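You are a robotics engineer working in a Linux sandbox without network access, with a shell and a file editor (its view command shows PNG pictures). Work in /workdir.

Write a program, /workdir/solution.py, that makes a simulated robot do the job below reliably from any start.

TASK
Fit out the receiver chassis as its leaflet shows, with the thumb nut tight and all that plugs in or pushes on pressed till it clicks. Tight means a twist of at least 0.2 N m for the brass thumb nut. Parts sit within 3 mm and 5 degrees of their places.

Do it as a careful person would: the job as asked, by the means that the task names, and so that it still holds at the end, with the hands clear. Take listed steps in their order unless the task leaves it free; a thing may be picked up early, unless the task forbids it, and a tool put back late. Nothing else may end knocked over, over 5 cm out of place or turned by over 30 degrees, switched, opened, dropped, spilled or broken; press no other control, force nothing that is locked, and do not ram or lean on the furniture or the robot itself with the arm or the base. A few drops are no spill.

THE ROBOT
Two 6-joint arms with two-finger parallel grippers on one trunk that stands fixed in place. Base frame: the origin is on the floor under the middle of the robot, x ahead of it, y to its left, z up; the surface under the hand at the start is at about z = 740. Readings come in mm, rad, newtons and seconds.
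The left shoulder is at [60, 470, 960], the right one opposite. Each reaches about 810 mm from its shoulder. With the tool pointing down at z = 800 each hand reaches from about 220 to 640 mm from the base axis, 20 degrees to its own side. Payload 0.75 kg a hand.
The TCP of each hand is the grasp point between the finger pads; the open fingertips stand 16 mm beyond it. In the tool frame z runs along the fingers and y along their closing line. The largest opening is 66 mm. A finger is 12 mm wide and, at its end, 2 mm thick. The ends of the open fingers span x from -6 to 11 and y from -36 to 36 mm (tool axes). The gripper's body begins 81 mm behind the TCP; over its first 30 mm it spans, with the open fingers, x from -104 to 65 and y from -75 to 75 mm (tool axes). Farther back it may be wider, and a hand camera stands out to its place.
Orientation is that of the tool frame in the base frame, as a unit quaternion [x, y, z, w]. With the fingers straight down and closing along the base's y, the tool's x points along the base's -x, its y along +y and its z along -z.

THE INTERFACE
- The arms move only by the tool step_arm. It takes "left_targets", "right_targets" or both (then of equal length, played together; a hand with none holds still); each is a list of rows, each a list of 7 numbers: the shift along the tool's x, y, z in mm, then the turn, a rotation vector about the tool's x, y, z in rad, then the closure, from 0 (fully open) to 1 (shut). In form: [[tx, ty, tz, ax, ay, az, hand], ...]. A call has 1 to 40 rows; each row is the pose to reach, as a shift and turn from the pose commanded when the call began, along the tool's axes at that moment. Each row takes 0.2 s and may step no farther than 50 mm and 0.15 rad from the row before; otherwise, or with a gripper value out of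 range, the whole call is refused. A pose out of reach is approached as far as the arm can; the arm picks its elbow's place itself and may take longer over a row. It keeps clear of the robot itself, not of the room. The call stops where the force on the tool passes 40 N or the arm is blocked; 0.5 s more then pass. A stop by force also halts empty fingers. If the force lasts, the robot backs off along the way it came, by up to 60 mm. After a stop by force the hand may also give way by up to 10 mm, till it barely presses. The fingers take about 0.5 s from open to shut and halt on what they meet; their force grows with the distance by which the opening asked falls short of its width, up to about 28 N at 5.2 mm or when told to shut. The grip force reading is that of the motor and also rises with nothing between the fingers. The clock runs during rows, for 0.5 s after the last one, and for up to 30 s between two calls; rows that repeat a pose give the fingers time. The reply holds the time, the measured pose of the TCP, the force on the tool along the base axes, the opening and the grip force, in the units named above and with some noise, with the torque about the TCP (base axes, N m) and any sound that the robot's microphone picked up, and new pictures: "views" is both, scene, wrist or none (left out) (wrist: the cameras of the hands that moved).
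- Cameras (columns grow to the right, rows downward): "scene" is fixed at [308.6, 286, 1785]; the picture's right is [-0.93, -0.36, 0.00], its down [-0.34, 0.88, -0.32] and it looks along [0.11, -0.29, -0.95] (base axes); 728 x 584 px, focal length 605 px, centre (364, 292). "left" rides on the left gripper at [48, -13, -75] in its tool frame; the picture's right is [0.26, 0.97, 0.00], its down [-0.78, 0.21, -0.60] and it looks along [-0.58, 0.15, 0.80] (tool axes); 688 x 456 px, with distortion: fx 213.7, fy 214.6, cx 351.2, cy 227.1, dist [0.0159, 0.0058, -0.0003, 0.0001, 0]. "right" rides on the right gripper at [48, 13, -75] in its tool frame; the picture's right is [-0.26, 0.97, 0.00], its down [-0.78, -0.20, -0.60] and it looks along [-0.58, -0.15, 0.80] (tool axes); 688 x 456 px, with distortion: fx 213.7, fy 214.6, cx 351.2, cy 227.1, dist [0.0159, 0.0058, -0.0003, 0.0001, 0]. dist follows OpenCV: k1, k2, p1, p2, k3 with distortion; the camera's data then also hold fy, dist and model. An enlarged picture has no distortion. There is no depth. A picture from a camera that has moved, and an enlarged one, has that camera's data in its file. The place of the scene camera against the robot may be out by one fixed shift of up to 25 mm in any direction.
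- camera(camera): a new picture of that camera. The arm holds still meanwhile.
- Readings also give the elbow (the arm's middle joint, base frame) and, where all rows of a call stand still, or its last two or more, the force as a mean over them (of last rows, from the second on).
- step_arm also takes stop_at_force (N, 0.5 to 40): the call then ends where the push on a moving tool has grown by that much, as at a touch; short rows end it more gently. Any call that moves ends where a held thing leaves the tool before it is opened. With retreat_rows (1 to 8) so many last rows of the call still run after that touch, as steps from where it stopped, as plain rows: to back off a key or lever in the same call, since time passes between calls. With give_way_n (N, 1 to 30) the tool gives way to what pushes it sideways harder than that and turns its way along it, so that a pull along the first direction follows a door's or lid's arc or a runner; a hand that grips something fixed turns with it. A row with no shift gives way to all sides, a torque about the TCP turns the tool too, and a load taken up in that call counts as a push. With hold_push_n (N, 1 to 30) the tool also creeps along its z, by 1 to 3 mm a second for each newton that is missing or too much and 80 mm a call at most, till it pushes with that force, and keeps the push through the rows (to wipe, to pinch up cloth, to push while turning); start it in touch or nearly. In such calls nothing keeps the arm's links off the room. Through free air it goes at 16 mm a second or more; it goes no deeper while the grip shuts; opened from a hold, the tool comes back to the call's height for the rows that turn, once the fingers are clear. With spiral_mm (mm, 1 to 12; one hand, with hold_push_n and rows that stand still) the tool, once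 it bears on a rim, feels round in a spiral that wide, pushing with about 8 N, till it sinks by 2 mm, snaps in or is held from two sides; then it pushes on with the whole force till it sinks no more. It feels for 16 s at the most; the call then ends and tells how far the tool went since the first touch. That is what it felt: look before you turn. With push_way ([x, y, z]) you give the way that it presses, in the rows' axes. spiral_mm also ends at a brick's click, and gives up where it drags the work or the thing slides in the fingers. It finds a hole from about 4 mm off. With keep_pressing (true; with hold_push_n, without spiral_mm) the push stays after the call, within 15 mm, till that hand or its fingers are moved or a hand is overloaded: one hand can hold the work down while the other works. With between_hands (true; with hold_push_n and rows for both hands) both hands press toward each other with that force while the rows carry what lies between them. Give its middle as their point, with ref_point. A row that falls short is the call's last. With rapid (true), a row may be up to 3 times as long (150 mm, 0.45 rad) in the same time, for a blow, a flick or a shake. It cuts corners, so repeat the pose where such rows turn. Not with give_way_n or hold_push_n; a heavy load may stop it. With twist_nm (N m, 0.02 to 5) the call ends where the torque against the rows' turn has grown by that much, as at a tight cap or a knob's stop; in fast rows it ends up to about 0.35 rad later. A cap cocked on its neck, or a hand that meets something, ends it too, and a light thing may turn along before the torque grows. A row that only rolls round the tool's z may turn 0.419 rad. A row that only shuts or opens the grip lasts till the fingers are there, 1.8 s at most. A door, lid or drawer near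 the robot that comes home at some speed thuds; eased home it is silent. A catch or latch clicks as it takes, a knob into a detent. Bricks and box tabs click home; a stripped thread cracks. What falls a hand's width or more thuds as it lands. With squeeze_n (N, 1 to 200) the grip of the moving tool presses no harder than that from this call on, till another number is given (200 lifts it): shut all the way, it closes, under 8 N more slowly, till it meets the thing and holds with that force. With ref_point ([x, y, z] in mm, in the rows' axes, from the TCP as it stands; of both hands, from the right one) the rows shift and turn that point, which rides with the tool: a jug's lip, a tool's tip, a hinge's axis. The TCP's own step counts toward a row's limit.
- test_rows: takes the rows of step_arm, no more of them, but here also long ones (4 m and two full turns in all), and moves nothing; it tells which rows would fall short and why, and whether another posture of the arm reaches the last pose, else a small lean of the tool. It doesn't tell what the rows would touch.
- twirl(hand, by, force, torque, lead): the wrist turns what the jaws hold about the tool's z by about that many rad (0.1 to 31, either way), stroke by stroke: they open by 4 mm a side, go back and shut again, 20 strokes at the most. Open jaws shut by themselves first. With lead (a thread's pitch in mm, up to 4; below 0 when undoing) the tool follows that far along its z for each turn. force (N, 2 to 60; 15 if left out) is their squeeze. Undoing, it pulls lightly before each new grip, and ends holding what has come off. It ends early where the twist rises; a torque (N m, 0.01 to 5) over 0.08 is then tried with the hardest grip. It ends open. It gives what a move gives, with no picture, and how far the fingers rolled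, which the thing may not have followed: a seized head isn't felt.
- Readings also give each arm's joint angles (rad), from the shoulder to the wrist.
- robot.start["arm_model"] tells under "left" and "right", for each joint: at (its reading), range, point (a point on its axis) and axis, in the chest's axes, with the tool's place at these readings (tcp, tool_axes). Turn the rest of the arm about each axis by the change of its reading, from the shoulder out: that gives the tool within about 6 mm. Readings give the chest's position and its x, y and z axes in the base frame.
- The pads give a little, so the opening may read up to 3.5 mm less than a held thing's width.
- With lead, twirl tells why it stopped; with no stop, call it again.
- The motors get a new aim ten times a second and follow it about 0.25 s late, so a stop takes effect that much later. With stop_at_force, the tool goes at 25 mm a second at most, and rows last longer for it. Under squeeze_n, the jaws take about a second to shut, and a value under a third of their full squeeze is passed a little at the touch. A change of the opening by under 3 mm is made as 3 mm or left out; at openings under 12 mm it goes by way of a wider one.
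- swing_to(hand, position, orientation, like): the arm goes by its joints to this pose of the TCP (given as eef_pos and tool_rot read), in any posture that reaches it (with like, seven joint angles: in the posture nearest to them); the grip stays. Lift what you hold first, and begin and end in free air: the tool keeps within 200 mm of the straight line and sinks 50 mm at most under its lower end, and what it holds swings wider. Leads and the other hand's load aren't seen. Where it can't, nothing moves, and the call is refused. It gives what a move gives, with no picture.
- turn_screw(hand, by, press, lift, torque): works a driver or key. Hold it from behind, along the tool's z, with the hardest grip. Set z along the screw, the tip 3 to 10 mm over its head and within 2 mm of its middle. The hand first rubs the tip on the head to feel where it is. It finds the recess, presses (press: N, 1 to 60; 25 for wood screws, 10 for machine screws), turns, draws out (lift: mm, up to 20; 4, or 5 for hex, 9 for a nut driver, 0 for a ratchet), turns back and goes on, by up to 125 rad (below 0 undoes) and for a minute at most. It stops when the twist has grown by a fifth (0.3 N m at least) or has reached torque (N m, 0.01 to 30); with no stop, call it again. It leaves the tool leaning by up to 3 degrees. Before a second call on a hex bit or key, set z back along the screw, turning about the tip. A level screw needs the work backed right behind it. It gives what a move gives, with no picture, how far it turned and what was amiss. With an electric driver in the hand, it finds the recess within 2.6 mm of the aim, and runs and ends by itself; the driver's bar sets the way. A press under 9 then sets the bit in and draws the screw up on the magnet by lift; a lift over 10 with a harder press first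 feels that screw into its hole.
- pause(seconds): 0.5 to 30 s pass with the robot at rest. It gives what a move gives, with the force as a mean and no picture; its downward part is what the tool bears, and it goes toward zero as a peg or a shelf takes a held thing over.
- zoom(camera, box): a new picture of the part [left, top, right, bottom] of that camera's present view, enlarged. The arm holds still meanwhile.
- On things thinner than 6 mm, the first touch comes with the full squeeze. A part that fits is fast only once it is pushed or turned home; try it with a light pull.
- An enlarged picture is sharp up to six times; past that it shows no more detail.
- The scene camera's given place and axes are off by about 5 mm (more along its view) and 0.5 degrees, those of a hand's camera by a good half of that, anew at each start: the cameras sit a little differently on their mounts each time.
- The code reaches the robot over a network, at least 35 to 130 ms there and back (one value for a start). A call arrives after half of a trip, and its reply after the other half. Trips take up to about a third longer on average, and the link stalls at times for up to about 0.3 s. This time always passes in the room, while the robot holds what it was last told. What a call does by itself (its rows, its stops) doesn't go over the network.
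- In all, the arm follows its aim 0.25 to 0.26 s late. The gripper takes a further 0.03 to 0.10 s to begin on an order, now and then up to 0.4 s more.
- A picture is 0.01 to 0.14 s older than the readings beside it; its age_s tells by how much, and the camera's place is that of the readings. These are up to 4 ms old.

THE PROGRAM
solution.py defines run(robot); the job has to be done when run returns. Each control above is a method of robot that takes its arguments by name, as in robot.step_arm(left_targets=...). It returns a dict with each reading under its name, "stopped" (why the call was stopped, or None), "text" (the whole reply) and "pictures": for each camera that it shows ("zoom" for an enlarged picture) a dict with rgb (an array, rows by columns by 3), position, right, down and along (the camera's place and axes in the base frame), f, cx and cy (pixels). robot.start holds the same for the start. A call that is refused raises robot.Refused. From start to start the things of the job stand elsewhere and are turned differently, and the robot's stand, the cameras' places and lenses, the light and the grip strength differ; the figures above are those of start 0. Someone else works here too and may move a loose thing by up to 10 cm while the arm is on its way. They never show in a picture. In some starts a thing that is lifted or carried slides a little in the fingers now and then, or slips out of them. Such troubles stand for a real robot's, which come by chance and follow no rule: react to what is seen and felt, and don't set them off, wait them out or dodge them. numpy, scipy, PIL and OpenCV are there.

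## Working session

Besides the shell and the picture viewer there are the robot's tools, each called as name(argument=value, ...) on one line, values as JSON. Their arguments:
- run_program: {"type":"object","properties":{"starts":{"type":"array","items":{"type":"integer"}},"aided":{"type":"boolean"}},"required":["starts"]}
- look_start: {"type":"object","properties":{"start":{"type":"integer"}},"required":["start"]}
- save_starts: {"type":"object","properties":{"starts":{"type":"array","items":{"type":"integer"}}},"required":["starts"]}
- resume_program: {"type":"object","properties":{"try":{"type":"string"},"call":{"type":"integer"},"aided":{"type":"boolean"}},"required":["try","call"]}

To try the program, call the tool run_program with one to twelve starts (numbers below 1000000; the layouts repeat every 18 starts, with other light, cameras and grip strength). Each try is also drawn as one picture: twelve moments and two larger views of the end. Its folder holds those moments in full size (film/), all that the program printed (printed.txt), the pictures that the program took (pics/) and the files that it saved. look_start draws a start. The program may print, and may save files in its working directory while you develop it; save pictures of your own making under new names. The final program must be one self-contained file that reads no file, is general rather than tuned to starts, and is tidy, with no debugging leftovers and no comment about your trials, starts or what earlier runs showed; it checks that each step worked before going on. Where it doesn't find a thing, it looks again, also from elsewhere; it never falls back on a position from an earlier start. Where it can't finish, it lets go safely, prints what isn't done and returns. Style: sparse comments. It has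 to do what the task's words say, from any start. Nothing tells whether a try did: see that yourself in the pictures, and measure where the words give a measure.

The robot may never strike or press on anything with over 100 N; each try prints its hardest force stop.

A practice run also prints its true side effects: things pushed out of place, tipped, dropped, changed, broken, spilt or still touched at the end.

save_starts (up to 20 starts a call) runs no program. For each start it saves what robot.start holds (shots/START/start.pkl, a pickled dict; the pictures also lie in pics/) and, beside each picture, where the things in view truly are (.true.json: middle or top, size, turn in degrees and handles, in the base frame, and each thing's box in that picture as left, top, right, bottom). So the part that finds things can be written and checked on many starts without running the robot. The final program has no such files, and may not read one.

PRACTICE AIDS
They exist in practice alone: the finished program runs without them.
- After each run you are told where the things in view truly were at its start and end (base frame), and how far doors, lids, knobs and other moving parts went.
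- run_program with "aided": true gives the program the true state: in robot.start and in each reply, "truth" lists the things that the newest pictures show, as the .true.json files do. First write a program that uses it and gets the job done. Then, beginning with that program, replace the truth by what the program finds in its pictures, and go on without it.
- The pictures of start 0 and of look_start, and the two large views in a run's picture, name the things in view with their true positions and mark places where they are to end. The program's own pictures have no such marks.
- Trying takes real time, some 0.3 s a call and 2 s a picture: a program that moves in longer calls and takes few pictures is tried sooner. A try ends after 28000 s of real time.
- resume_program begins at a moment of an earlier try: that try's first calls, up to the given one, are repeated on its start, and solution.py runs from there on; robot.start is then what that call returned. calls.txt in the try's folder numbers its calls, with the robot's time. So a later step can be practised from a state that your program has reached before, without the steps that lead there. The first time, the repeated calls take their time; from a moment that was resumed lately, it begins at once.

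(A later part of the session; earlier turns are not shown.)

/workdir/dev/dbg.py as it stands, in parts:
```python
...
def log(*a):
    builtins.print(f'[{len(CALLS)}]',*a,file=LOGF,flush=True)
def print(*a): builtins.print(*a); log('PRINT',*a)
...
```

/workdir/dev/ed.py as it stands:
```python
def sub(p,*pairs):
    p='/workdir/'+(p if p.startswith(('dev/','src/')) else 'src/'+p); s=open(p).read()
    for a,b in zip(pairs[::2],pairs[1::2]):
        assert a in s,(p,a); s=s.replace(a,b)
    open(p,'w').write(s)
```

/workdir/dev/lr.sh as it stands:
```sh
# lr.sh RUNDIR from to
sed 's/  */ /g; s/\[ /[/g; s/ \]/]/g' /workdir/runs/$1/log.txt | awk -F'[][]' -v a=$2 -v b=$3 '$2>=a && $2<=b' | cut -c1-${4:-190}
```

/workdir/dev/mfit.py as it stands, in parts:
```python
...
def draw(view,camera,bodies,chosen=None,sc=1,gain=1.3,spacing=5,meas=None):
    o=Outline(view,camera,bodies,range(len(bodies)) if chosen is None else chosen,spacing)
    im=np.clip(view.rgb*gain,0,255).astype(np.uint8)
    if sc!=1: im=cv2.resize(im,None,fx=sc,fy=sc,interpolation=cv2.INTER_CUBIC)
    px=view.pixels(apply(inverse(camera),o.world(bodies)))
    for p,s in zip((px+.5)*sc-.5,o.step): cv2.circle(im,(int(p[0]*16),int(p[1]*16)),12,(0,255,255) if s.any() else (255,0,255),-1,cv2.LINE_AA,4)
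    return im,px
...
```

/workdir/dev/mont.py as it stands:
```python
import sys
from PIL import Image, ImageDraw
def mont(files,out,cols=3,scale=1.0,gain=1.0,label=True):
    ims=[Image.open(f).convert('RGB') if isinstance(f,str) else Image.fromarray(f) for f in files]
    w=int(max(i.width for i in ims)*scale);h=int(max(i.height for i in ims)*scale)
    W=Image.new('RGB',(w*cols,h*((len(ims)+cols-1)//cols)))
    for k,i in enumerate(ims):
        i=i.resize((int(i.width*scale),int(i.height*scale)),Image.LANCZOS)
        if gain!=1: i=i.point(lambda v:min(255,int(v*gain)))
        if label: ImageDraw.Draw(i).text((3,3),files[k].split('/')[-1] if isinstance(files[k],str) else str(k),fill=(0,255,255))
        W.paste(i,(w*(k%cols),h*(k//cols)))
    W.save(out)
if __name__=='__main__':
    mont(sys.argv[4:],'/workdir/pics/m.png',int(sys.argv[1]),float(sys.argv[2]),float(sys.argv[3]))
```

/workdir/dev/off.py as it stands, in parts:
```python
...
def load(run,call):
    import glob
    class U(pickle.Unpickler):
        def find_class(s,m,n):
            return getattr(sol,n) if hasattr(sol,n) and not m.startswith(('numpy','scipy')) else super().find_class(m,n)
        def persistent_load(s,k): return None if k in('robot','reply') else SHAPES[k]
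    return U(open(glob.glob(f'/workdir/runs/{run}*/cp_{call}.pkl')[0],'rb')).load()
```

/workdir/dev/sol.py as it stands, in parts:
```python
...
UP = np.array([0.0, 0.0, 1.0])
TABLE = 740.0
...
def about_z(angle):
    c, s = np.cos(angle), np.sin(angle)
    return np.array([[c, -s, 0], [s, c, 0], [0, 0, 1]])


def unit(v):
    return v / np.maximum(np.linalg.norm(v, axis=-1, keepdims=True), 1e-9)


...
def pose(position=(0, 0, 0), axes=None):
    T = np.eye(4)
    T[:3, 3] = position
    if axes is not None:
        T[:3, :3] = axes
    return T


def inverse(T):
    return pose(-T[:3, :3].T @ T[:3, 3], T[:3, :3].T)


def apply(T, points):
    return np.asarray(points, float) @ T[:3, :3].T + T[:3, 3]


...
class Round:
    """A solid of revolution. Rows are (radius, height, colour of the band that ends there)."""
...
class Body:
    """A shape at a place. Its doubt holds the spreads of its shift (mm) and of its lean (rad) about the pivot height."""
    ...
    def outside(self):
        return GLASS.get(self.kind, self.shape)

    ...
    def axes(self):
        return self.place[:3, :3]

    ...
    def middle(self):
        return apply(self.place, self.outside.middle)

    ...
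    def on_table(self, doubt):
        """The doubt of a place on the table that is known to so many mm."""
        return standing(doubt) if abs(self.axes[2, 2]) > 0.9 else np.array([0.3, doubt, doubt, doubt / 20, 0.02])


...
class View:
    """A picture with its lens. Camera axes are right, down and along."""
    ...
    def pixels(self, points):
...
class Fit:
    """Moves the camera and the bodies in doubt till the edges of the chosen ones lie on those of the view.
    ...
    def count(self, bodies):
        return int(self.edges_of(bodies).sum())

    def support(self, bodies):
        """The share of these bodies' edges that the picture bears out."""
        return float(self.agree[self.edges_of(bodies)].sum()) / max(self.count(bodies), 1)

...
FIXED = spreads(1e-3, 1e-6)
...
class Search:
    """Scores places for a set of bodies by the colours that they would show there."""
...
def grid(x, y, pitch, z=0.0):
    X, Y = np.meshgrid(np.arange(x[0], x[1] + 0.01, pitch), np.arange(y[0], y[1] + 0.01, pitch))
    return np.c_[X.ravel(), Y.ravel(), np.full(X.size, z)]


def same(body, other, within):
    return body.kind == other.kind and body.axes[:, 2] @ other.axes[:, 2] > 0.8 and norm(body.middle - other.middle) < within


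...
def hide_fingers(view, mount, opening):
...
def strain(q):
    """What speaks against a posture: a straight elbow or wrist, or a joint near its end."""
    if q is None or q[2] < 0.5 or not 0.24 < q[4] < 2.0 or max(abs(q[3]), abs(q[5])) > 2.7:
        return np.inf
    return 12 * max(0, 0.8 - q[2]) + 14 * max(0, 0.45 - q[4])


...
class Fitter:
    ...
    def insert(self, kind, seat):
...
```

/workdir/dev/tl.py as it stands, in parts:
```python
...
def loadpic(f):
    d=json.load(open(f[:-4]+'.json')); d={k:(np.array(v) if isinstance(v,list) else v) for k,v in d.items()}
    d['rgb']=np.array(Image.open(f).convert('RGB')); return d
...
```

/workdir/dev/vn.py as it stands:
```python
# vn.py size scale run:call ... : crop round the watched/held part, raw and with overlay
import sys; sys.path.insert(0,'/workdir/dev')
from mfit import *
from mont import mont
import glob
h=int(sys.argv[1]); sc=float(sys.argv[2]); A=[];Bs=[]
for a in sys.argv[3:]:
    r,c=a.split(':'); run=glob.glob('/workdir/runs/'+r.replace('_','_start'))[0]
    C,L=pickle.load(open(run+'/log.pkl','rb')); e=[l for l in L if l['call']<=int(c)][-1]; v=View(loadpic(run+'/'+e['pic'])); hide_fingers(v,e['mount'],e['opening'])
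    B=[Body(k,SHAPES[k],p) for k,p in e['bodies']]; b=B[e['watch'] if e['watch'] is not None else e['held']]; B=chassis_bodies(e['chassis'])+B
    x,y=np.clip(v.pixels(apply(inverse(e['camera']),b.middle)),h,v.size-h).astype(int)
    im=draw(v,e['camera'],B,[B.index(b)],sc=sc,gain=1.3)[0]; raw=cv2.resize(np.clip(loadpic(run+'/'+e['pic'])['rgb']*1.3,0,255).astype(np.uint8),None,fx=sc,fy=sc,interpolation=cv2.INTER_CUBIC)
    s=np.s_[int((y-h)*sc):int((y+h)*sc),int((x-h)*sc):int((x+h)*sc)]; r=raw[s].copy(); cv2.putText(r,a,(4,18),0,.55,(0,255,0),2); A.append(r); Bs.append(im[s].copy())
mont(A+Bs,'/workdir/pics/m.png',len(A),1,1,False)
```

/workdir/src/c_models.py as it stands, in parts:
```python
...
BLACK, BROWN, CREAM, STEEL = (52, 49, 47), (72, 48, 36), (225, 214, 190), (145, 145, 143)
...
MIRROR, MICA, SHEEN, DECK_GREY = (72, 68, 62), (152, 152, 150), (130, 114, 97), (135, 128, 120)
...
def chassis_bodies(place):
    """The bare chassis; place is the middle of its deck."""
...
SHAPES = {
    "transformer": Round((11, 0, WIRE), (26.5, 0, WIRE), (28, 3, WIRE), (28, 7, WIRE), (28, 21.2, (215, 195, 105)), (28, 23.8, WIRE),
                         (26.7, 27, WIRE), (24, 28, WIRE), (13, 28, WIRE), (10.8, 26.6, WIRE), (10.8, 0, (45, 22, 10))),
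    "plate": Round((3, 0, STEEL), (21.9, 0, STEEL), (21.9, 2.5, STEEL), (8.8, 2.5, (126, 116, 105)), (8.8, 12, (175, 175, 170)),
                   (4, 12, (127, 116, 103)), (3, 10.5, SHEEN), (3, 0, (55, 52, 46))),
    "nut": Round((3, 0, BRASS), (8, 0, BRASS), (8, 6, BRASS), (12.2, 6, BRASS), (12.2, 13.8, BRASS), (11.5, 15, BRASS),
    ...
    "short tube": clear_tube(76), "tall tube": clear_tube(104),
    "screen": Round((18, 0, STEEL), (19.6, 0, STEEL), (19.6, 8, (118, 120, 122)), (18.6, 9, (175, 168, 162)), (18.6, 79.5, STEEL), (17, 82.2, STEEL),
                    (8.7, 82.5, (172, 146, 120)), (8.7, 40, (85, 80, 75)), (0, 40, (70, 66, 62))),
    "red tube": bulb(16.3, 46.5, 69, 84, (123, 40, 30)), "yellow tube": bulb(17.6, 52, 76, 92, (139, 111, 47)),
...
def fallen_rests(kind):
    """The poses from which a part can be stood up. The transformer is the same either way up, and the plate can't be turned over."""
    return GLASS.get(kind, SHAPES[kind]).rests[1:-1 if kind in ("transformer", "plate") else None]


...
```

View /workdir/pics/m.png

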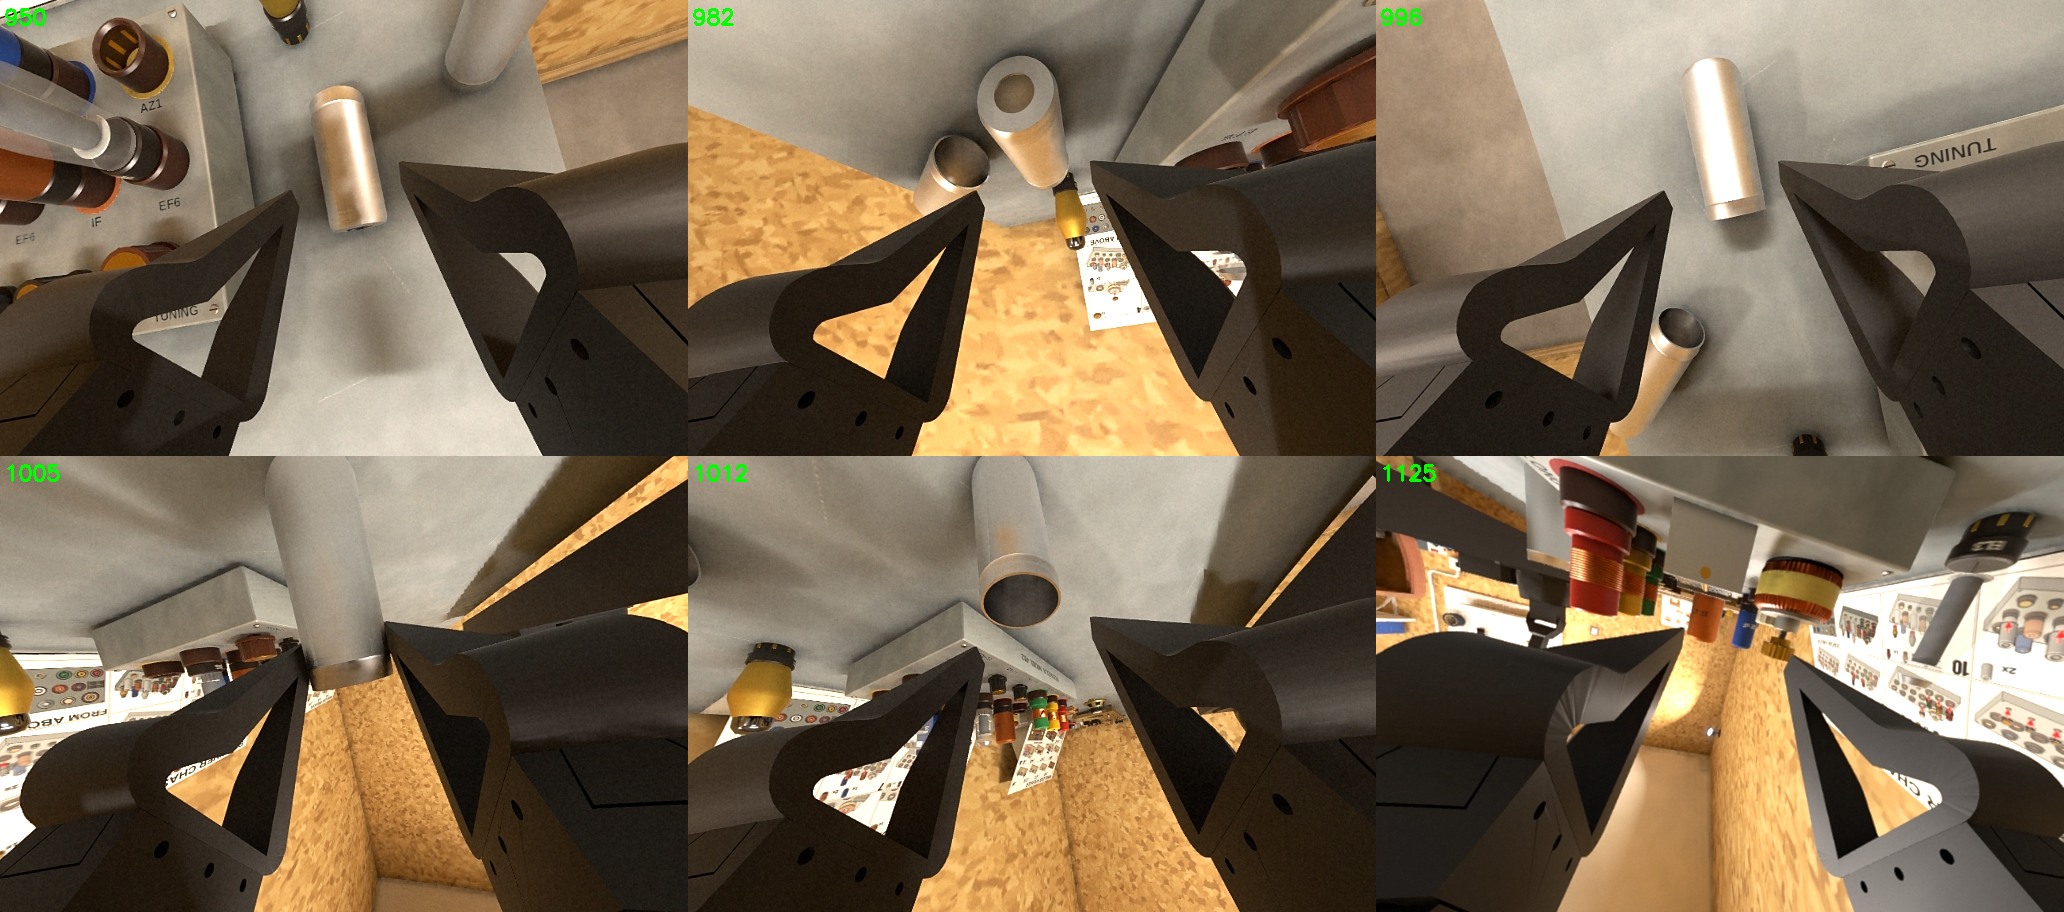

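```bash
cd /workdir; sh dev/lr.sh 035_start2 173 232 | grep -v "settle\|bear"; sh dev/lr.sh 035_start4 138 184 | grep -v "settle\|bear"; python3 dev/vn.py 70 2 035_2:175 035_2:191 035_2:194 035_2:208 035_2:212 035_2:220 035_2:231
```

```text
[173] SURVEY [546. 31.5] 0.009 missing [] weak [('nut', 1.1, [345.0, 224.0, 748.0], [0.0, 0.0, -1.0])]
[173] ===== nut None left t138 +111 +53 c18 [345.1 224.3 755.] [320. 127.5 752.2] axis [0. 0. -1.] -> [-0. -1. 0.]
[175] look l ov 0.74 ch 0.00/0 d 0.3 2 | nut 0.65/64 d [-0.1 0.1 0.]
[177] look l ov 0.59 ch 0.00/0 d 0.2 1 | nut 0.49/78 d [0.4 0. 0.]
[180] jaws F [0.3 0. 1.] op 23.7 tcp [347.9 214.8 758.8]
[181] look l ov 0.80 ch 0.00/0 d 0.2 1 | held 0.51/60 [0.7 0.5 4.2] [-2. 107.] REHOLD
[182] look l ov 0.72 ch 0.72/14 d 0.4 2 | held 0.57/52 [-0.1 0. -0.1] [-1. -2.]
[183] look l ov 0.87 ch 0.86/11 d 0.2 1 | held 0.59/52 [-0.1 0. -0.1] [-0. -2.]
[186] lower (0.0) n 3 [0.3 -0.7 -1.2] [-1.8 1.5 5.]
[188] jaws F [0.6 -0.9 -1.9] op 35.7 tcp [320.4 135.6 760.8]
[189] look l ov 0.71 ch 0.75/38 d 0.4 2 | nut 0.64/71 d [0.4 4.2 -0.1]
[189] ===== nut None left t45 +52 +324 c18 [321.1 130.8 752.1] [360. 180. 740.] axis [-0.1 -1. 0.] -> [0. 0. 1.]
[190] look l ov 0.72 ch 0.73/112 d 1.0 3 | nut 0.63/57 d [0.1 -1. 0.]
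[191] look l ov 0.55 ch 0.00/0 d 0.3 0 | nut 0.55/67 d [-0.2 -0.2 0.]
[194] jaws F [-2.1 4.4 2.8] op 23.9 tcp [319.6 108. 758.5]
[195] look l ov 0.68 ch 0.63/69 d 0.2 1 | held 0.62/43 [0.7 -0. -0.9] [-6. -45.] REHOLD
[196] look l ov 0.57 ch 0.50/60 d 0.6 3 | held 0.70/33 [0.5 0.2 0.4] [0. -26.]
[197] look l ov 0.58 ch 0.49/57 d 0.1 0 | held 0.59/34 [-0.2 0.2 0.6] [5. -104.] REHOLD
[206] lower (0.0) n 8 [2. -2.1 0.9] [-4.3 5.5 16.8]
[208] jaws F [-1.3 0.7 2.3] op 35.9 tcp [360.5 183.5 762.2]
[209] look l ov 0.61 ch 0.63/83 d 0.6 3 | nut 0.48/50 d [-0.7 3.8 0.]
[209] ===== nut post left t30 +40 +0 c11 [361.5 181.5 740.] [605.6 141.8 827.] 
[211] look l ov 0.78 ch 0.75/80 d 0.6 4 | nut 0.69/50 d [-0.9 -0.2 0.]
[212] look l ov 0.79 ch 0.88/56 d 0.2 1 | nut 0.59/56 d [0.1 -0.3 0.]
[215] jaws F [-1.5 1.7 0.7] op 23.7 tcp [360.8 181.7 763.5]
[216] look l ov 0.82 ch 0.78/82 d 0.4 1 | held 0.65/32 [0.1 -0.1 0.1] [-0. -5.]
[217] look l ov 0.76 ch 0.75/321 d 0.7 2 | held 0.70/32 [-0.6 -0.1 0.4] [4. -112.] REHOLD
[219] look l ov 0.74 ch 0.75/417 d 0.4 1 | held 0.71/32 [0.9 0.1 -0.7] [-4. 99.] REHOLD
[229] lower (7.5) n 2 [-0.3 -0.3 7.7] [-2.2 2.1 0.]
[230] jaws F [-2.7 1.4 -1.] op 35.7 tcp [603.8 142.1 857.5]
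[231] look l ov 0.74 ch 0.75/422 d 0.4 2 | nut 0.69/51 d [0.4 0.2 4.9]
[231] PRINT nut: the nut doesn't lie on its post
[138] lower (0.0) n 4 [0.5 -0.1 0.] [-3.8 2.3 2.7]
[139] jaws F [-2.9 1. 0.9] op 28.8 tcp [599.6 132.9 837.2]
[140] look l ov 0.68 ch 0.66/596 d 0.2 1 | plate 0.68/66 d [0.7 -0.6 1.2]
[140] DONE plate post 20
[140] ===== nut None right t55 -22 -49 c34 [397.5 173.4 740.] [399. 92.7 755.2] axis [0. -0. 1.] -> [-0. -1. 0.]
[144] look r ov 0.75 ch 0.86/13 d 0.5 1 | nut 0.68/53 d [-0.3 0.7 0.]
[145] look r ov 0.76 ch 0.91/7 d 0.3 1 | nut 0.68/54 d [-0.1 -0. 0.]
[146] * right hand out of reach, approached as far as the arm can: row 1 (row 1: joint 2 at its end (1 is at the shoulder); short by 4.0 mm and 0.0 rad)
[146] TOPPLE TROUBLE the arm can't get there
[159] SURVEY [538.5 24.] -0.009 missing [] weak []
[159] ===== nut post left t30 +40 +0 c11 [397.4 173.4 740.] [600. 133.3 827.] 
[161] look l ov 0.74 ch 0.68/79 d 0.8 2 | nut 0.68/53 d [-1.2 -0.5 0.]
[162] look l ov 0.69 ch 0.84/49 d 0.2 1 | nut 0.49/58 d [-0.1 0.1 0.]
[166] jaws F [-1. 0.8 2.3] op 23.8 tcp [393.8 173. 762.5]
[167] look l ov 0.73 ch 0.67/75 d 0.3 2 | held 0.63/34 [0.5 0.2 -0.3] [5. -79.] REHOLD
[168] look l ov 0.76 ch 0.75/332 d 1.0 2 | held 0.70/33 [0.1 -0.1 -0.1] [2. -1.]
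[169] look l ov 0.75 ch 0.72/343 d 0.3 1 | held 0.79/33 [0.1 -0. -0.1] [2. 6.]
[181] lower (7.5) n 5 [0.8 0.1 6.9] [0. -0.4 0.3]
[182] jaws F [-0.2 -0.7 1.6] op 35.8 tcp [598.7 132.4 856.8]
[183] look l ov 0.73 ch 0.69/346 d 0.3 1 | nut 0.28/52 d [-0.3 0.3 0.3]
[183] PRINT nut: the nut doesn't lie on its post
```

View /workdir/pics/m.png

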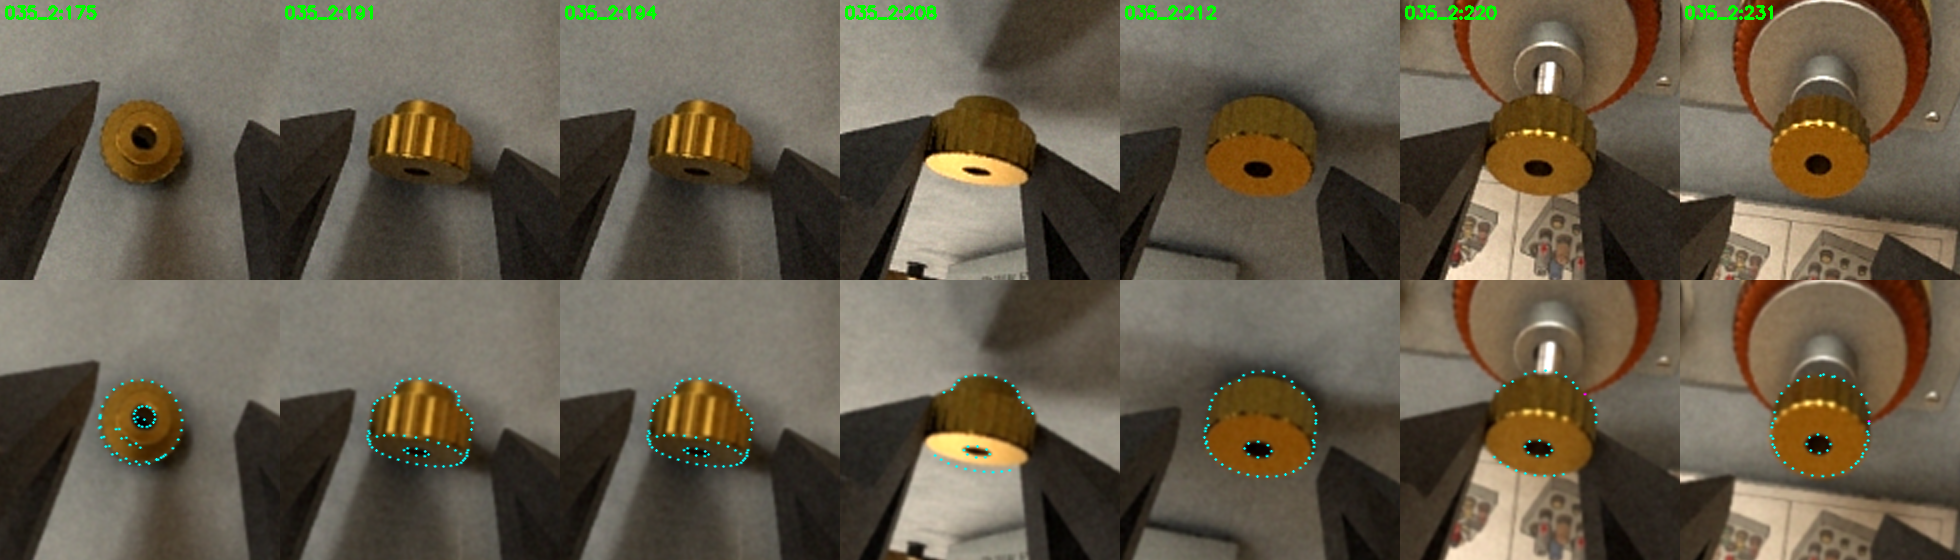

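```bash
cd /workdir; python3 - <<'E'
import json,glob
f=sorted(glob.glob('shots/0/pics/*scene*.true.json'))[0]
d=json.load(open(f))
for t in (d if isinstance(d,list) else d.get('things',d)): print({k:t[k] for k in t if k in('name','size','centre')})
import pickle
s=pickle.load(open('shots/0/start.pkl','rb')); print(s['arm_model']['left']['range'])
E
cat dev/hb.py | head -60; cat dev/mfit.py
```

```text
{'name': 'ring transformer', 'centre': [380.0, 247.0, 754.0], 'size': [56.0, 56.0, 28.0]}
{'name': 'clamping plate', 'centre': [361.0, 328.0, 746.0], 'size': [44.0, 42.0, 12.0]}
{'name': 'brass thumb nut', 'centre': [405.0, 131.0, 747.0], 'size': [25.0, 24.0, 15.0]}
{'name': 'small black knob', 'centre': [395.0, -87.0, 749.0], 'size': [24.0, 23.0, 18.0]}
{'name': 'small black knob', 'centre': [368.0, -219.0, 749.0], 'size': [24.0, 23.0, 18.0]}
{'name': 'brown tuning knob', 'centre': [398.0, -280.0, 749.0], 'size': [36.0, 34.0, 18.0]}
{'name': 'cream voltage plug', 'centre': [450.0, 277.0, 758.0], 'size': [30.0, 30.0, 36.0]}
{'name': 'red coil', 'centre': [518.0, -191.0, 769.0], 'size': [30.0, 30.0, 58.0]}
{'name': 'yellow coil', 'centre': [577.0, -276.0, 769.0], 'size': [30.0, 30.0, 58.0]}
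{'name': 'green coil', 'centre': [496.0, -270.0, 769.0], 'size': [30.0, 30.0, 58.0]}
{'name': 'copper coil can', 'centre': [577.0, -201.0, 775.0], 'size': [34.0, 34.0, 70.0]}
{'name': 'copper coil can', 'centre': [587.0, 350.0, 775.0], 'size': [34.0, 34.0, 70.0]}
{'name': 'big blue capacitor', 'centre': [577.0, 241.0, 778.0], 'size': [32.0, 32.0, 76.0]}
{'name': 'short clear tube', 'centre': [642.0, 248.0, 778.0], 'size': [30.0, 30.0, 76.0]}
{'name': 'short clear tube', 'centre': [644.0, -218.0, 778.0], 'size': [30.0, 30.0, 76.0]}
{'name': 'silver screening can', 'centre': [704.0, -206.0, 781.0], 'size': [39.0, 39.0, 83.0]}
[[-3.05433, 3.05433], [-1.81514, 1.22173], [0.0, 0.0], [0.03491, 3.10669], [-3.05433, 3.05433], [-1.8326, 2.19911], [-3.05433, 3.05433]]
# bundle refinement of profiles from hand pictures: hb.py run[:start]...
import sys; sys.path.insert(0,'/workdir/dev')
from mfit import *
import sol
np.set_printoptions(precision=1,suppress=True,linewidth=200)
runs=sys.argv[1:]
def fam(b): return 'socket' if b.kind in SOCKETS else 'shaft' if b.kind in SHAFTS else 'coil' if b.kind.endswith('coil') else b.kind
looks=[]; inst={}
ch0=None
for run in runs:
    C,L=pickle.load(open(f'/workdir/runs/{run}/log.pkl','rb'))
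    for e in L:
        if not e.get('good',True): continue
        v=View(loadpic(f'/workdir/runs/{run}/'+e['pic'])); hide_fingers(v,e['mount'],e['opening'])
        ch=e['chassis'].copy(); dz=TABLE+DECK-ch[2,3]; ch[2,3]+=dz; e["camera"][2,3]+=dz*.7; B=chassis_bodies(ch); keys=[('fix',b.kind) for b in B]; frames=[ch[:3,:3]]*len(B)
        for i,(k,p) in enumerate(e['bodies']):
            key=None; p=p.copy(); fr=np.eye(3)
            if i!=e.get('held'):
                loc=apply(inverse(ch),p[:3,3]); seat=min(SEATS,key=lambda s:norm(loc[:2]-SEATS[s]))
                if p[2,3]<745: key=('tab',run.split('_')[1],i,round(p[0,3]/40),round(p[1,3]/40)); p=inst.setdefault(key,pose([*p[:2,3],TABLE]))
                elif norm(loc[:2]-SEATS[seat])<8: key=('fix',seat); p=ch@pose((*SEATS[seat],HOMES[k] if (HOMES:=getattr(sol,'HOMES',None)) else LEVELS.get(k,PLUG_LEVELS)[2])); fr=ch[:3,:3]
            B.append(Body(k,SHAPES[k],p)); keys.append(key); frames.append(fr)
        looks.append(dict(v=v,cam=e['camera'],cam0=e['camera'],B=B,keys=keys,base=[b.place.copy() for b in B],fr=frames,call=e['call']))
        v.rgb=v.rgb.astype(np.float16)
shapes={}
for l in looks:
    for b in l['B']:
        if isinstance(b.shape,Round): shapes.setdefault(fam(b),{})[id(b.shape)]=b.shape
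idx={}; prior=[]
def par(key,sd):
    if key not in idx: idx[key]=len(prior); prior.append(sd)
    return idx[key]
lay={}
for f,ss in shapes.items():
    for s in ss.values():
        s.r0,s.z0=s.r.copy(),s.z.copy()
        lay[id(s)]=(np.array([par((f,'r',r),1.0 if r else 1e-3) for r in s.r]),np.array([par((f,'z',z),1.5 if (z and z<s.z.max()) or f in('socket','post','shaft') else 0.25) for z in s.z]))
for l in looks:
    for k in l['keys']:
        if k: [par(k+(a,),2.0 if k[0]=='tab' else 0.1 if k[1] in SOCKETS else 1.0) for a in 'xy']
prior=np.array(prior); x=np.zeros(len(prior)); N=len(x); Pc=np.linalg.inv(spreads(4,0.01))
for reach in (4,3,2.5,2.5,2.5):
    A=np.diag(prior**-2.); g=-x/prior**2; back_=[]; stats={}
    for l in looks:
        v,B,cam=l['v'],l['B'],l['cam']; v.rgb=v.rgb.astype(np.float32)
        for b,k,p,fr in zip(B,l['keys'],l['base'],l['fr']):
            if k: b.place=nudged(p,np.r_[fr@[x[idx[k+('x',)]],x[idx[k+('y',)]],0],0,0,0])
        o=Outline(v,cam,B,[n for n,k in enumerate(l['keys']) if k])
        if not len(o.owner): back_.append((np.zeros((6,6)),np.zeros((6,N)),np.zeros(6))); v.rgb=v.rgb.astype(np.float16); continue
        W=o.world(B); P=apply(inverse(cam),W); miss,tr=o.measure(v.pixels(P),reach); v.rgb=v.rgb.astype(np.float16)
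        pull=np.einsum('ni,nij->nj',o.normal,v.slopes(P))@cam[:3,:3].T
        Jc=-np.c_[pull,np.cross(W-cam[:3,3],pull)]; J=np.zeros((len(miss),N))
        for n in np.unique(o.owner):
            own=np.flatnonzero(o.owner==n); b=B[n]; ri,zi=lay[id(b.shape)]; pl=pull[own]@b.place[:3,:3]
            rad=(pl[:,:2]*unit(o.local[own,:2])).sum(1); i=np.floor(o.profile[own]+1e-9).astype(int); s=o.profile[own]-i; j=np.minimum(i+1,len(ri)-1)
            for ii,w in((i,1-s),(j,s)):
                np.add.at(J,(own,ri[ii]),rad*w); np.add.at(J,(own,zi[ii]),pl[:,2]*w)
            k=l['keys'][n]; J[own,idx[k+('x',)]],J[own,idx[k+('y',)]]=(pull[own]@l['fr'][n])[:,:2].T
            ag=np.minimum(tr[own]/.5,1)*np.exp(-.5*(miss[own]/.9)**2); near=np.linalg.norm(P[own],axis=1)<220
            for ii,ss,a in zip(i[near],s[near],ag[near]): stats.setdefault(fam(b),{}).setdefault(ii+.5*(ss>0),[]).append(a)
# dev: bundle fit of chassis model over scene mosaics
import sys; sys.path.insert(0,'/workdir/dev')
from tl import *
from sol import *
def mview(c,scale=1):
    R=c['R']; return View(dict(rgb=c['rgb'],f=c['f'],cx=c['cx'],cy=c['cy'],position=c['position'],right=R[:,0],down=R[:,1],along=R[:,2]))
def draw(view,camera,bodies,chosen=None,sc=1,gain=1.3,spacing=5,meas=None):
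    o=Outline(view,camera,bodies,range(len(bodies)) if chosen is None else chosen,spacing)
    im=np.clip(view.rgb*gain,0,255).astype(np.uint8)
    if sc!=1: im=cv2.resize(im,None,fx=sc,fy=sc,interpolation=cv2.INTER_CUBIC)
    px=view.pixels(apply(inverse(camera),o.world(bodies)))
    for p,s in zip((px+.5)*sc-.5,o.step): cv2.circle(im,(int(p[0]*16),int(p[1]*16)),12,(0,255,255) if s.any() else (255,0,255),-1,cv2.LINE_AA,4)
    return im,px
def camfit(view,camera,bodies,chosen,reaches):
    for reach in reaches:
        o=Outline(view,camera,bodies,chosen)
        for it in range(3):
            X=o.world(bodies); P=apply(inverse(camera),X); px=view.pixels(P)
            r,w=o.measure(px,reach)
            g=np.einsum('ni,nij->nj',o.normal,view.slopes(P))@camera[:3,:3].T
            J=-np.c_[g,np.cross(X-camera[:3,3],g)]
            d=np.zeros(6)
            for k in range(5):
                W=w/(1+((r-J@d)/(reach/3))**2)**2
                d=np.linalg.solve(J.T@(J*W[:,None])+1e-6*np.eye(6),J.T@(W*r))
            camera=nudged(camera,d)
    return camera,o,r-J@d,w,g
```

```bash
cd /workdir; python3 - <<'E'
import sys; sys.path.insert(0,'dev')
from ed import sub
sub('c_models.py','''    "screen": Round((18, 0, STEEL), (19.6, 0, STEEL), (19.6, 8, (118, 120, 122)), (18.6, 9, (175, 168, 162)), (18.6, 79.5, STEEL), (17, 82.2, STEEL),
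                    (8.7, 82.5, (172, 146, 120)), (8.7, 40, (85, 80, 75)), (0, 40, (70, 66, 62))),''',
'''    "screen": Round((0, 39, BLACK), (18, 39, MIRROR), (18, 0, MIRROR), (19.6, 0, STEEL), (19.6, 8, (118, 120, 122)), (18.6, 9, (175, 168, 162)),
                    (18.6, 79.5, STEEL), (17, 82.2, STEEL), (8.7, 82.5, (172, 146, 120)), (8.7, 40, (85, 80, 75)), (0, 40, MIRROR)),''')
sub('j_plan.py','if q is None or q[2] < 0.5 or','if q is None or q[1] > 1.19 or q[2] < 0.5 or')
E
cat src/*.py > dev/sol.py
cat > dev/t_att.py <<'E'
# attitude rivals in hand views: t_att.py kindregex run...
import sys,re,time; sys.path.insert(0,'/workdir/dev')
from mfit import *
np.set_printoptions(precision=2,suppress=True,linewidth=200)
def looks(run,pat):
    C,L=pickle.load(open(f'/workdir/runs/{run}/log.pkl','rb'))
    for e in L:
        if e['watch'] is None: continue
        k,p=e['bodies'][e['watch']]
        b=Body(k,SHAPES[k],p)
        if not re.search(pat,k) or b.middle[2]>800 or abs(apply(inverse(e['chassis']),b.middle)[:2]/[97,160]).max()<1: continue
        v=View(loadpic(f'/workdir/runs/{run}/'+e['pic'])); hide_fingers(v,e['mount'],e['opening'])
        B=chassis_bodies(e['chassis'])+[Body(k,SHAPES[k],p) for i,(k,p) in enumerate(e['bodies']) if i!=e['watch']]
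        yield e,v,b,B
if __name__=='__main__':
  for run in sys.argv[2:]:
    for e,v,b,B in looks(run,sys.argv[1]):
        t=time.process_time(); S=Search(v,e['camera']); places=grid((-12,12),(-12,12),3,TABLE)+b.middle*[1,1,0]
        offers=[o for rest in [np.eye(4)]+fallen_rests(b.kind) for o in S.offers(b.kind,rest,places,3,B)]
        own=max([o for o in offers if same(o,b,10)],key=lambda o:o.worth,default=None); riv=max([o for o in offers if not same(o,b,10)],key=lambda o:o.worth,default=None)
        f=lambda o:'-' if o is None else '%.2f(%.2f %.2f)'%(o.worth,*o.why)
        print(run[-2:],e['call'],b.kind,'z%.0f'%b.axes[2,2],'sup %.2f'%e['sup'][e['watch']][2],'own',f(own),'riv',f(riv),riv and 'z%.1f dot%.1f'%(riv.axes[2,2],riv.axes[:,2]@b.axes[:,2]),'<<<' if riv and (own is None or riv.worth>own.worth) else '',flush=True)
E
export OMP_NUM_THREADS=1; (python3 dev/t_att.py screen 035_start1 035_start3 > /tmp/a1 2>&1 & python3 dev/t_att.py screen 035_start4 > /tmp/a2 2>&1; wait); cat /tmp/a1 /tmp/a2
```

```text
t1 940 screen z1 sup 0.79 own 0.94(0.81 0.21) riv 0.27(0.23 -0.10) z-1.0 dot-1.0 
t1 942 screen z1 sup 0.57 own 0.66(0.57 -0.22) riv 0.40(0.36 -0.23) z-1.0 dot-1.0 
t1 950 screen z-0 sup 0.70 own - riv 0.51(0.27 0.48) z-0.0 dot-0.7 <<<
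t1 952 screen z1 sup 0.76 own 0.86(0.77 0.11) riv 0.43(0.34 -0.20) z1.0 dot1.0 
t1 954 screen z1 sup 0.62 own 0.69(0.60 -0.36) riv 0.68(0.64 -0.25) z-1.0 dot-1.0 
t1 963 screen z-0 sup 0.28 own - riv 0.85(0.76 0.23) z-0.0 dot1.0 <<<
t1 965 screen z-0 sup 0.28 own - riv 0.61(0.57 0.01) z-0.0 dot1.0 <<<
t1 967 screen z-0 sup 0.19 own - riv 0.51(0.25 0.52) z-0.0 dot0.6 <<<
t1 982 screen z-0 sup 0.46 own - riv 0.48(0.29 0.39) z-0.0 dot0.0 <<<
t1 984 screen z-0 sup 0.39 own - riv 0.49(0.27 0.44) z-0.0 dot0.5 <<<
t1 995 screen z-0 sup 0.43 own - riv 0.88(0.77 0.25) z-0.0 dot-1.0 <<<
t1 996 screen z-0 sup 0.55 own - riv 0.95(0.68 0.53) z-0.0 dot-1.0 <<<
t1 999 screen z-0 sup 0.57 own - riv 0.99(0.62 0.69) z-0.0 dot-1.0 <<<
t1 1011 screen z1 sup 0.44 own 0.53(0.44 -0.01) riv 0.63(0.59 0.02) z-1.0 dot-1.0 <<<
t1 1012 screen z1 sup 0.41 own 0.51(0.42 0.06) riv 0.55(0.51 0.10) z-1.0 dot-1.0 <<<
t1 1014 screen z1 sup 0.48 own 0.57(0.48 0.13) riv 0.73(0.64 0.23) z-1.0 dot-1.0 <<<
t1 1095 screen z1 sup 0.18 own - riv 0.69(0.57 0.28) z-1.0 dot-1.0 <<<
t1 1125 screen z-1 sup 0.42 own - riv 0.51(0.42 -0.01) z1.0 dot-1.0 <<<
t1 1133 screen z-1 sup 0.12 own 0.18(0.14 -0.09) riv 0.38(0.28 0.24) z-0.0 dot0.0 <<<
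t1 1181 screen z1 sup 0.45 own 0.53(0.44 -0.07) riv 0.51(0.47 -0.05) z-1.0 dot-1.0 
t1 1183 screen z1 sup 0.49 own 0.58(0.49 -0.03) riv 0.67(0.63 0.06) z-1.0 dot-1.0 <<<
t1 1332 screen z1 sup 0.47 own 0.57(0.48 0.01) riv 0.58(0.49 0.24) z-1.0 dot-1.0 <<<
t1 1346 screen z1 sup 0.43 own 0.52(0.43 -0.11) riv 0.50(0.46 -0.03) z-1.0 dot-1.0 
t1 1347 screen z1 sup 0.44 own 0.53(0.44 0.10) riv 0.62(0.58 0.14) z-1.0 dot-1.0 <<<
t1 1401 screen z1 sup 0.31 own 0.55(0.46 -0.05) riv 0.55(0.51 0.05) z-1.0 dot-1.0 <<<
t1 1415 screen z1 sup 0.46 own 0.54(0.45 -0.08) riv 0.51(0.47 0.00) z-1.0 dot-1.0 
t1 1418 screen z1 sup 0.48 own 0.57(0.48 0.04) riv 0.61(0.57 0.10) z-1.0 dot-1.0 <<<
t1 1539 screen z1 sup 0.44 own 0.53(0.44 -0.02) riv 0.52(0.48 0.11) z-1.0 dot-1.0 
t1 1553 screen z1 sup 0.43 own 0.51(0.42 -0.08) riv 0.52(0.48 -0.05) z-1.0 dot-1.0 <<<
t1 1555 screen z1 sup 0.43 own 0.52(0.43 0.09) riv 0.68(0.59 0.23) z-1.0 dot-1.0 <<<
t1 1679 screen z1 sup 0.46 own 0.56(0.47 -0.05) riv 0.54(0.50 0.11) z-1.0 dot-1.0 
t1 1693 screen z1 sup 0.43 own 0.51(0.42 -0.07) riv 0.52(0.48 -0.02) z-1.0 dot-1.0 <<<
t1 1694 screen z1 sup 0.43 own 0.51(0.42 0.09) riv 0.63(0.59 0.15) z-1.0 dot-1.0 <<<
t1 1752 screen z1 sup 0.49 own 0.58(0.49 0.05) riv 0.61(0.57 0.14) z-1.0 dot-1.0 <<<
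t1 1766 screen z1 sup 0.45 own 0.54(0.45 -0.09) riv 0.49(0.45 -0.01) z-1.0 dot-1.0 
t1 1767 screen z1 sup 0.44 own 0.53(0.44 0.08) riv 0.62(0.58 0.13) z-1.0 dot-1.0 <<<
t1 1852 screen z1 sup 0.47 own 0.57(0.48 -0.03) riv 0.55(0.51 0.13) z-1.0 dot-1.0 
t1 1866 screen z1 sup 0.43 own 0.52(0.43 -0.07) riv 0.50(0.46 0.05) z-1.0 dot-1.0 
t1 1867 screen z1 sup 0.44 own 0.52(0.43 0.13) riv 0.66(0.60 0.19) z-1.0 dot-1.0 <<<
t1 1919 screen z1 sup 0.13 own 0.34(0.25 -0.00) riv 0.61(0.57 0.11) z-1.0 dot-1.0 <<<
t3 1030 screen z1 sup 0.66 own 0.77(0.68 0.15) riv 0.41(0.25 0.36) z-0.0 dot-0.0 
t3 1031 screen z1 sup 0.68 own 0.77(0.68 0.15) riv 0.32(0.13 0.40) z-0.0 dot-0.0 
t3 1039 screen z-0 sup 0.70 own - riv 0.43(0.20 0.47) z-0.0 dot-0.3 <<<
t3 1040 screen z1 sup 0.79 own 0.89(0.80 -0.05) riv 0.51(0.42 -0.22) z1.0 dot1.0 
t3 1042 screen z1 sup 0.58 own 0.64(0.55 -0.17) riv 0.51(0.47 -0.35) z-1.0 dot-1.0 
t3 1056 screen z-0 sup 0.47 own 0.50(0.25 0.51) riv 0.50(0.24 0.51) z-0.0 dot-0.9 
t3 1057 screen z-0 sup 0.41 own 0.47(0.26 0.43) riv 0.35(0.23 0.28) z-0.0 dot0.9 
t3 1059 screen z-0 sup 0.40 own 0.53(0.37 0.34) riv 0.38(0.14 0.48) z-0.0 dot0.9 
t3 1067 screen z-1 sup 0.54 own 0.71(0.67 -0.33) riv 0.54(0.45 -0.31) z1.0 dot-1.0 
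t3 1145 screen z-0 sup 0.44 own 0.77(0.73 -0.31) riv 0.42(0.38 -0.46) z-0.0 dot-1.0 
t3 1148 screen z-0 sup 0.73 own 0.77(0.73 0.06) riv 0.40(0.18 0.45) z-0.0 dot-0.1 
t3 1160 screen z1 sup 0.63 own 0.82(0.62 0.33) riv 0.28(0.09 0.39) z-0.0 dot-0.0 
t3 1164 screen z1 sup 0.76 own 0.93(0.76 0.28) riv 0.34(0.30 -0.21) z-1.0 dot-1.0 
t3 1166 screen z1 sup 0.65 own 0.85(0.65 0.34) riv 0.42(0.38 -0.11) z-1.0 dot-1.0 
t4 1150 screen z1 sup 0.73 own 0.98(0.73 0.41) riv 0.43(0.39 -0.19) z-1.0 dot-1.0 
t4 1151 screen z1 sup 0.63 own 0.76(0.63 0.22) riv 0.31(0.22 0.10) z1.0 dot1.0 
t4 1161 screen z-0 sup 0.42 own - riv 0.46(0.32 0.31) z-0.0 dot-0.0 <<<
t4 1162 screen z-0 sup 0.15 own - riv 0.54(0.27 0.53) z-0.0 dot-1.0 <<<
t4 1167 screen z1 sup 0.67 own 1.09(0.66 0.71) riv 0.43(0.23 0.42) z-0.0 dot-0.0 
t4 1169 screen z1 sup 0.68 own 1.08(0.67 0.69) riv 0.42(0.17 0.51) z-0.0 dot-0.0 
t4 1178 screen z-0 sup 0.35 own 0.50(0.40 0.25) riv 0.33(0.24 0.07) z1.0 dot-0.0 
t4 1206 screen z-0 sup 0.21 own - riv 0.71(0.42 0.57) z-0.0 dot-1.0 <<<
t4 1207 screen z0 sup 0.34 own 0.52(0.29 0.46) riv 0.83(0.61 0.45) z-0.0 dot-1.0 <<<
t4 1219 screen z1 sup 0.62 own 0.66(0.57 -0.19) riv 0.46(0.42 -0.22) z-1.0 dot-1.0 
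t4 1223 screen z1 sup 0.57 own 0.72(0.57 0.26) riv 0.71(0.50 0.44) z-1.0 dot-1.0 
t4 1226 screen z1 sup 0.45 own 0.52(0.43 0.14) riv 0.55(0.51 0.11) z-1.0 dot-1.0 <<<
t4 1285 screen z1 sup 0.56 own 0.65(0.55 0.16) riv 0.54(0.50 0.14) z-1.0 dot-1.0 
t4 1314 screen z1 sup 0.41 own 0.50(0.41 -0.10) riv 0.54(0.50 0.10) z-1.0 dot-1.0 <<<
t4 1315 screen z1 sup 0.43 own 0.52(0.43 -0.25) riv 0.63(0.59 -0.11) z-1.0 dot-1.0 <<<
t4 1392 screen z1 sup 0.30 own 0.54(0.45 0.10) riv 0.58(0.51 0.20) z-1.0 dot-1.0 <<<
t4 1409 screen z-0 sup 0.19 own - riv 0.32(0.28 0.03) z-1.0 dot0.0 <<<
t4 1426 screen z-0 sup 0.19 own - riv 0.32(0.28 0.06) z-1.0 dot0.0 <<<
t4 1450 screen z-0 sup 0.13 own - riv 0.31(0.27 0.04) z-1.0 dot0.0 <<<
t4 1467 screen z-1 sup 0.36 own 0.33(0.29 -0.09) riv 0.45(0.36 -0.07) z1.0 dot-1.0 <<<
t4 1470 screen z-1 sup 0.18 own 0.26(0.22 -0.08) riv 0.32(0.28 -0.01) z-1.0 dot1.0 <<<
t4 1492 screen z-0 sup 0.22 own - riv 0.72(0.45 0.52) z-0.0 dot-0.8 <<<
t4 1494 screen z-0 sup 0.29 own - riv 0.71(0.47 0.49) z-0.0 dot0.9 <<<
t4 1510 screen z-0 sup 0.27 own - riv 0.76(0.50 0.50) z-0.0 dot-0.8 <<<
t4 1513 screen z-0 sup 0.28 own - riv 0.76(0.51 0.49) z-0.0 dot0.9 <<<
t4 1529 screen z-0 sup 0.19 own - riv 0.67(0.44 0.47) z-0.0 dot-0.8 <<<
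```

```bash
cd /workdir; cat > dev/t_flip.py <<'E'
# flip rivals: t_flip.py kindregex [-v call,call] run...
from t_att import *
from mont import mont
def flipped(b):
    mid=pose(b.outside.middle); side=unit(np.cross(b.axes[:,2],UP)) if abs(b.axes[2,2])<.9 else b.axes[:,0]
    rests=b.outside.rests
    rest=min(rests,key=lambda r:abs(r[2,2]+b.axes[2,2])) if abs(b.axes[2,2])>.9 else min(rests,key=lambda r:abs(r[2,2]-b.axes[2,2]))
    return Body(b.kind,b.shape,pose((*b.middle[:2],TABLE),about_z(np.arctan2(-b.axes[1,2],-b.axes[0,2])))@rest)
def fitted(v,cam,B,b):
    f=Fit(v,cam,FIXED,B+[b],[b],(10,6,4,2.5),None,{b:b.on_table(3)}); b.place=f.places[b]; return f.support([b]),f.count([b])
if __name__=='__main__':
  a=sys.argv[2:]; show=[]; ims=[]
  if a[0]=='-v': show=list(map(int,a[1].split(','))); a=a[2:]
  for run in a:
    for e,v,b,B in looks(run,sys.argv[1]):
        if show and e['call'] not in show: continue
        r=flipped(b); s0=fitted(v,e['camera'],B,b); s1=fitted(v,e['camera'],B,r)
        print(run[-2:],e['call'],b.kind,'z%.0f'%b.axes[2,2],'own %.2f/%d riv %.2f/%d'%(*s0,*s1),'<<<' if s1[0]>s0[0] else '',flush=True)
        if show:
            o=b if s0[0]>s1[0] else r; x,y=np.clip(v.pixels(apply(inverse(e['camera']),o.middle)),110,v.size-110).astype(int)
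            ims.append(draw(v,e['camera'],B+[o],[len(B)],sc=2,gain=1.3)[0][2*(y-110):2*(y+110),2*(x-110):2*(x+110)].copy())
  if ims: mont(ims,'/workdir/pics/m.png',4,1,1,False)
E
cd dev; python3 t_flip.py screen -v 982,984,995,1011,1012,1014,1181,1346 035_start1
```

```text
t1 982 screen z-0 own 0.35/91 riv 0.77/98 <<<
t1 984 screen z-0 own 0.34/89 riv 0.59/103 <<<
t1 995 screen z-0 own 0.29/90 riv 0.78/97 <<<
t1 1011 screen z1 own 0.44/106 riv 0.59/130 <<<
t1 1012 screen z1 own 0.41/126 riv 0.52/116 <<<
t1 1014 screen z1 own 0.48/193 riv 0.64/184 <<<
t1 1181 screen z1 own 0.44/126 riv 0.46/112 <<<
t1 1346 screen z1 own 0.42/125 riv 0.45/110 <<<
```

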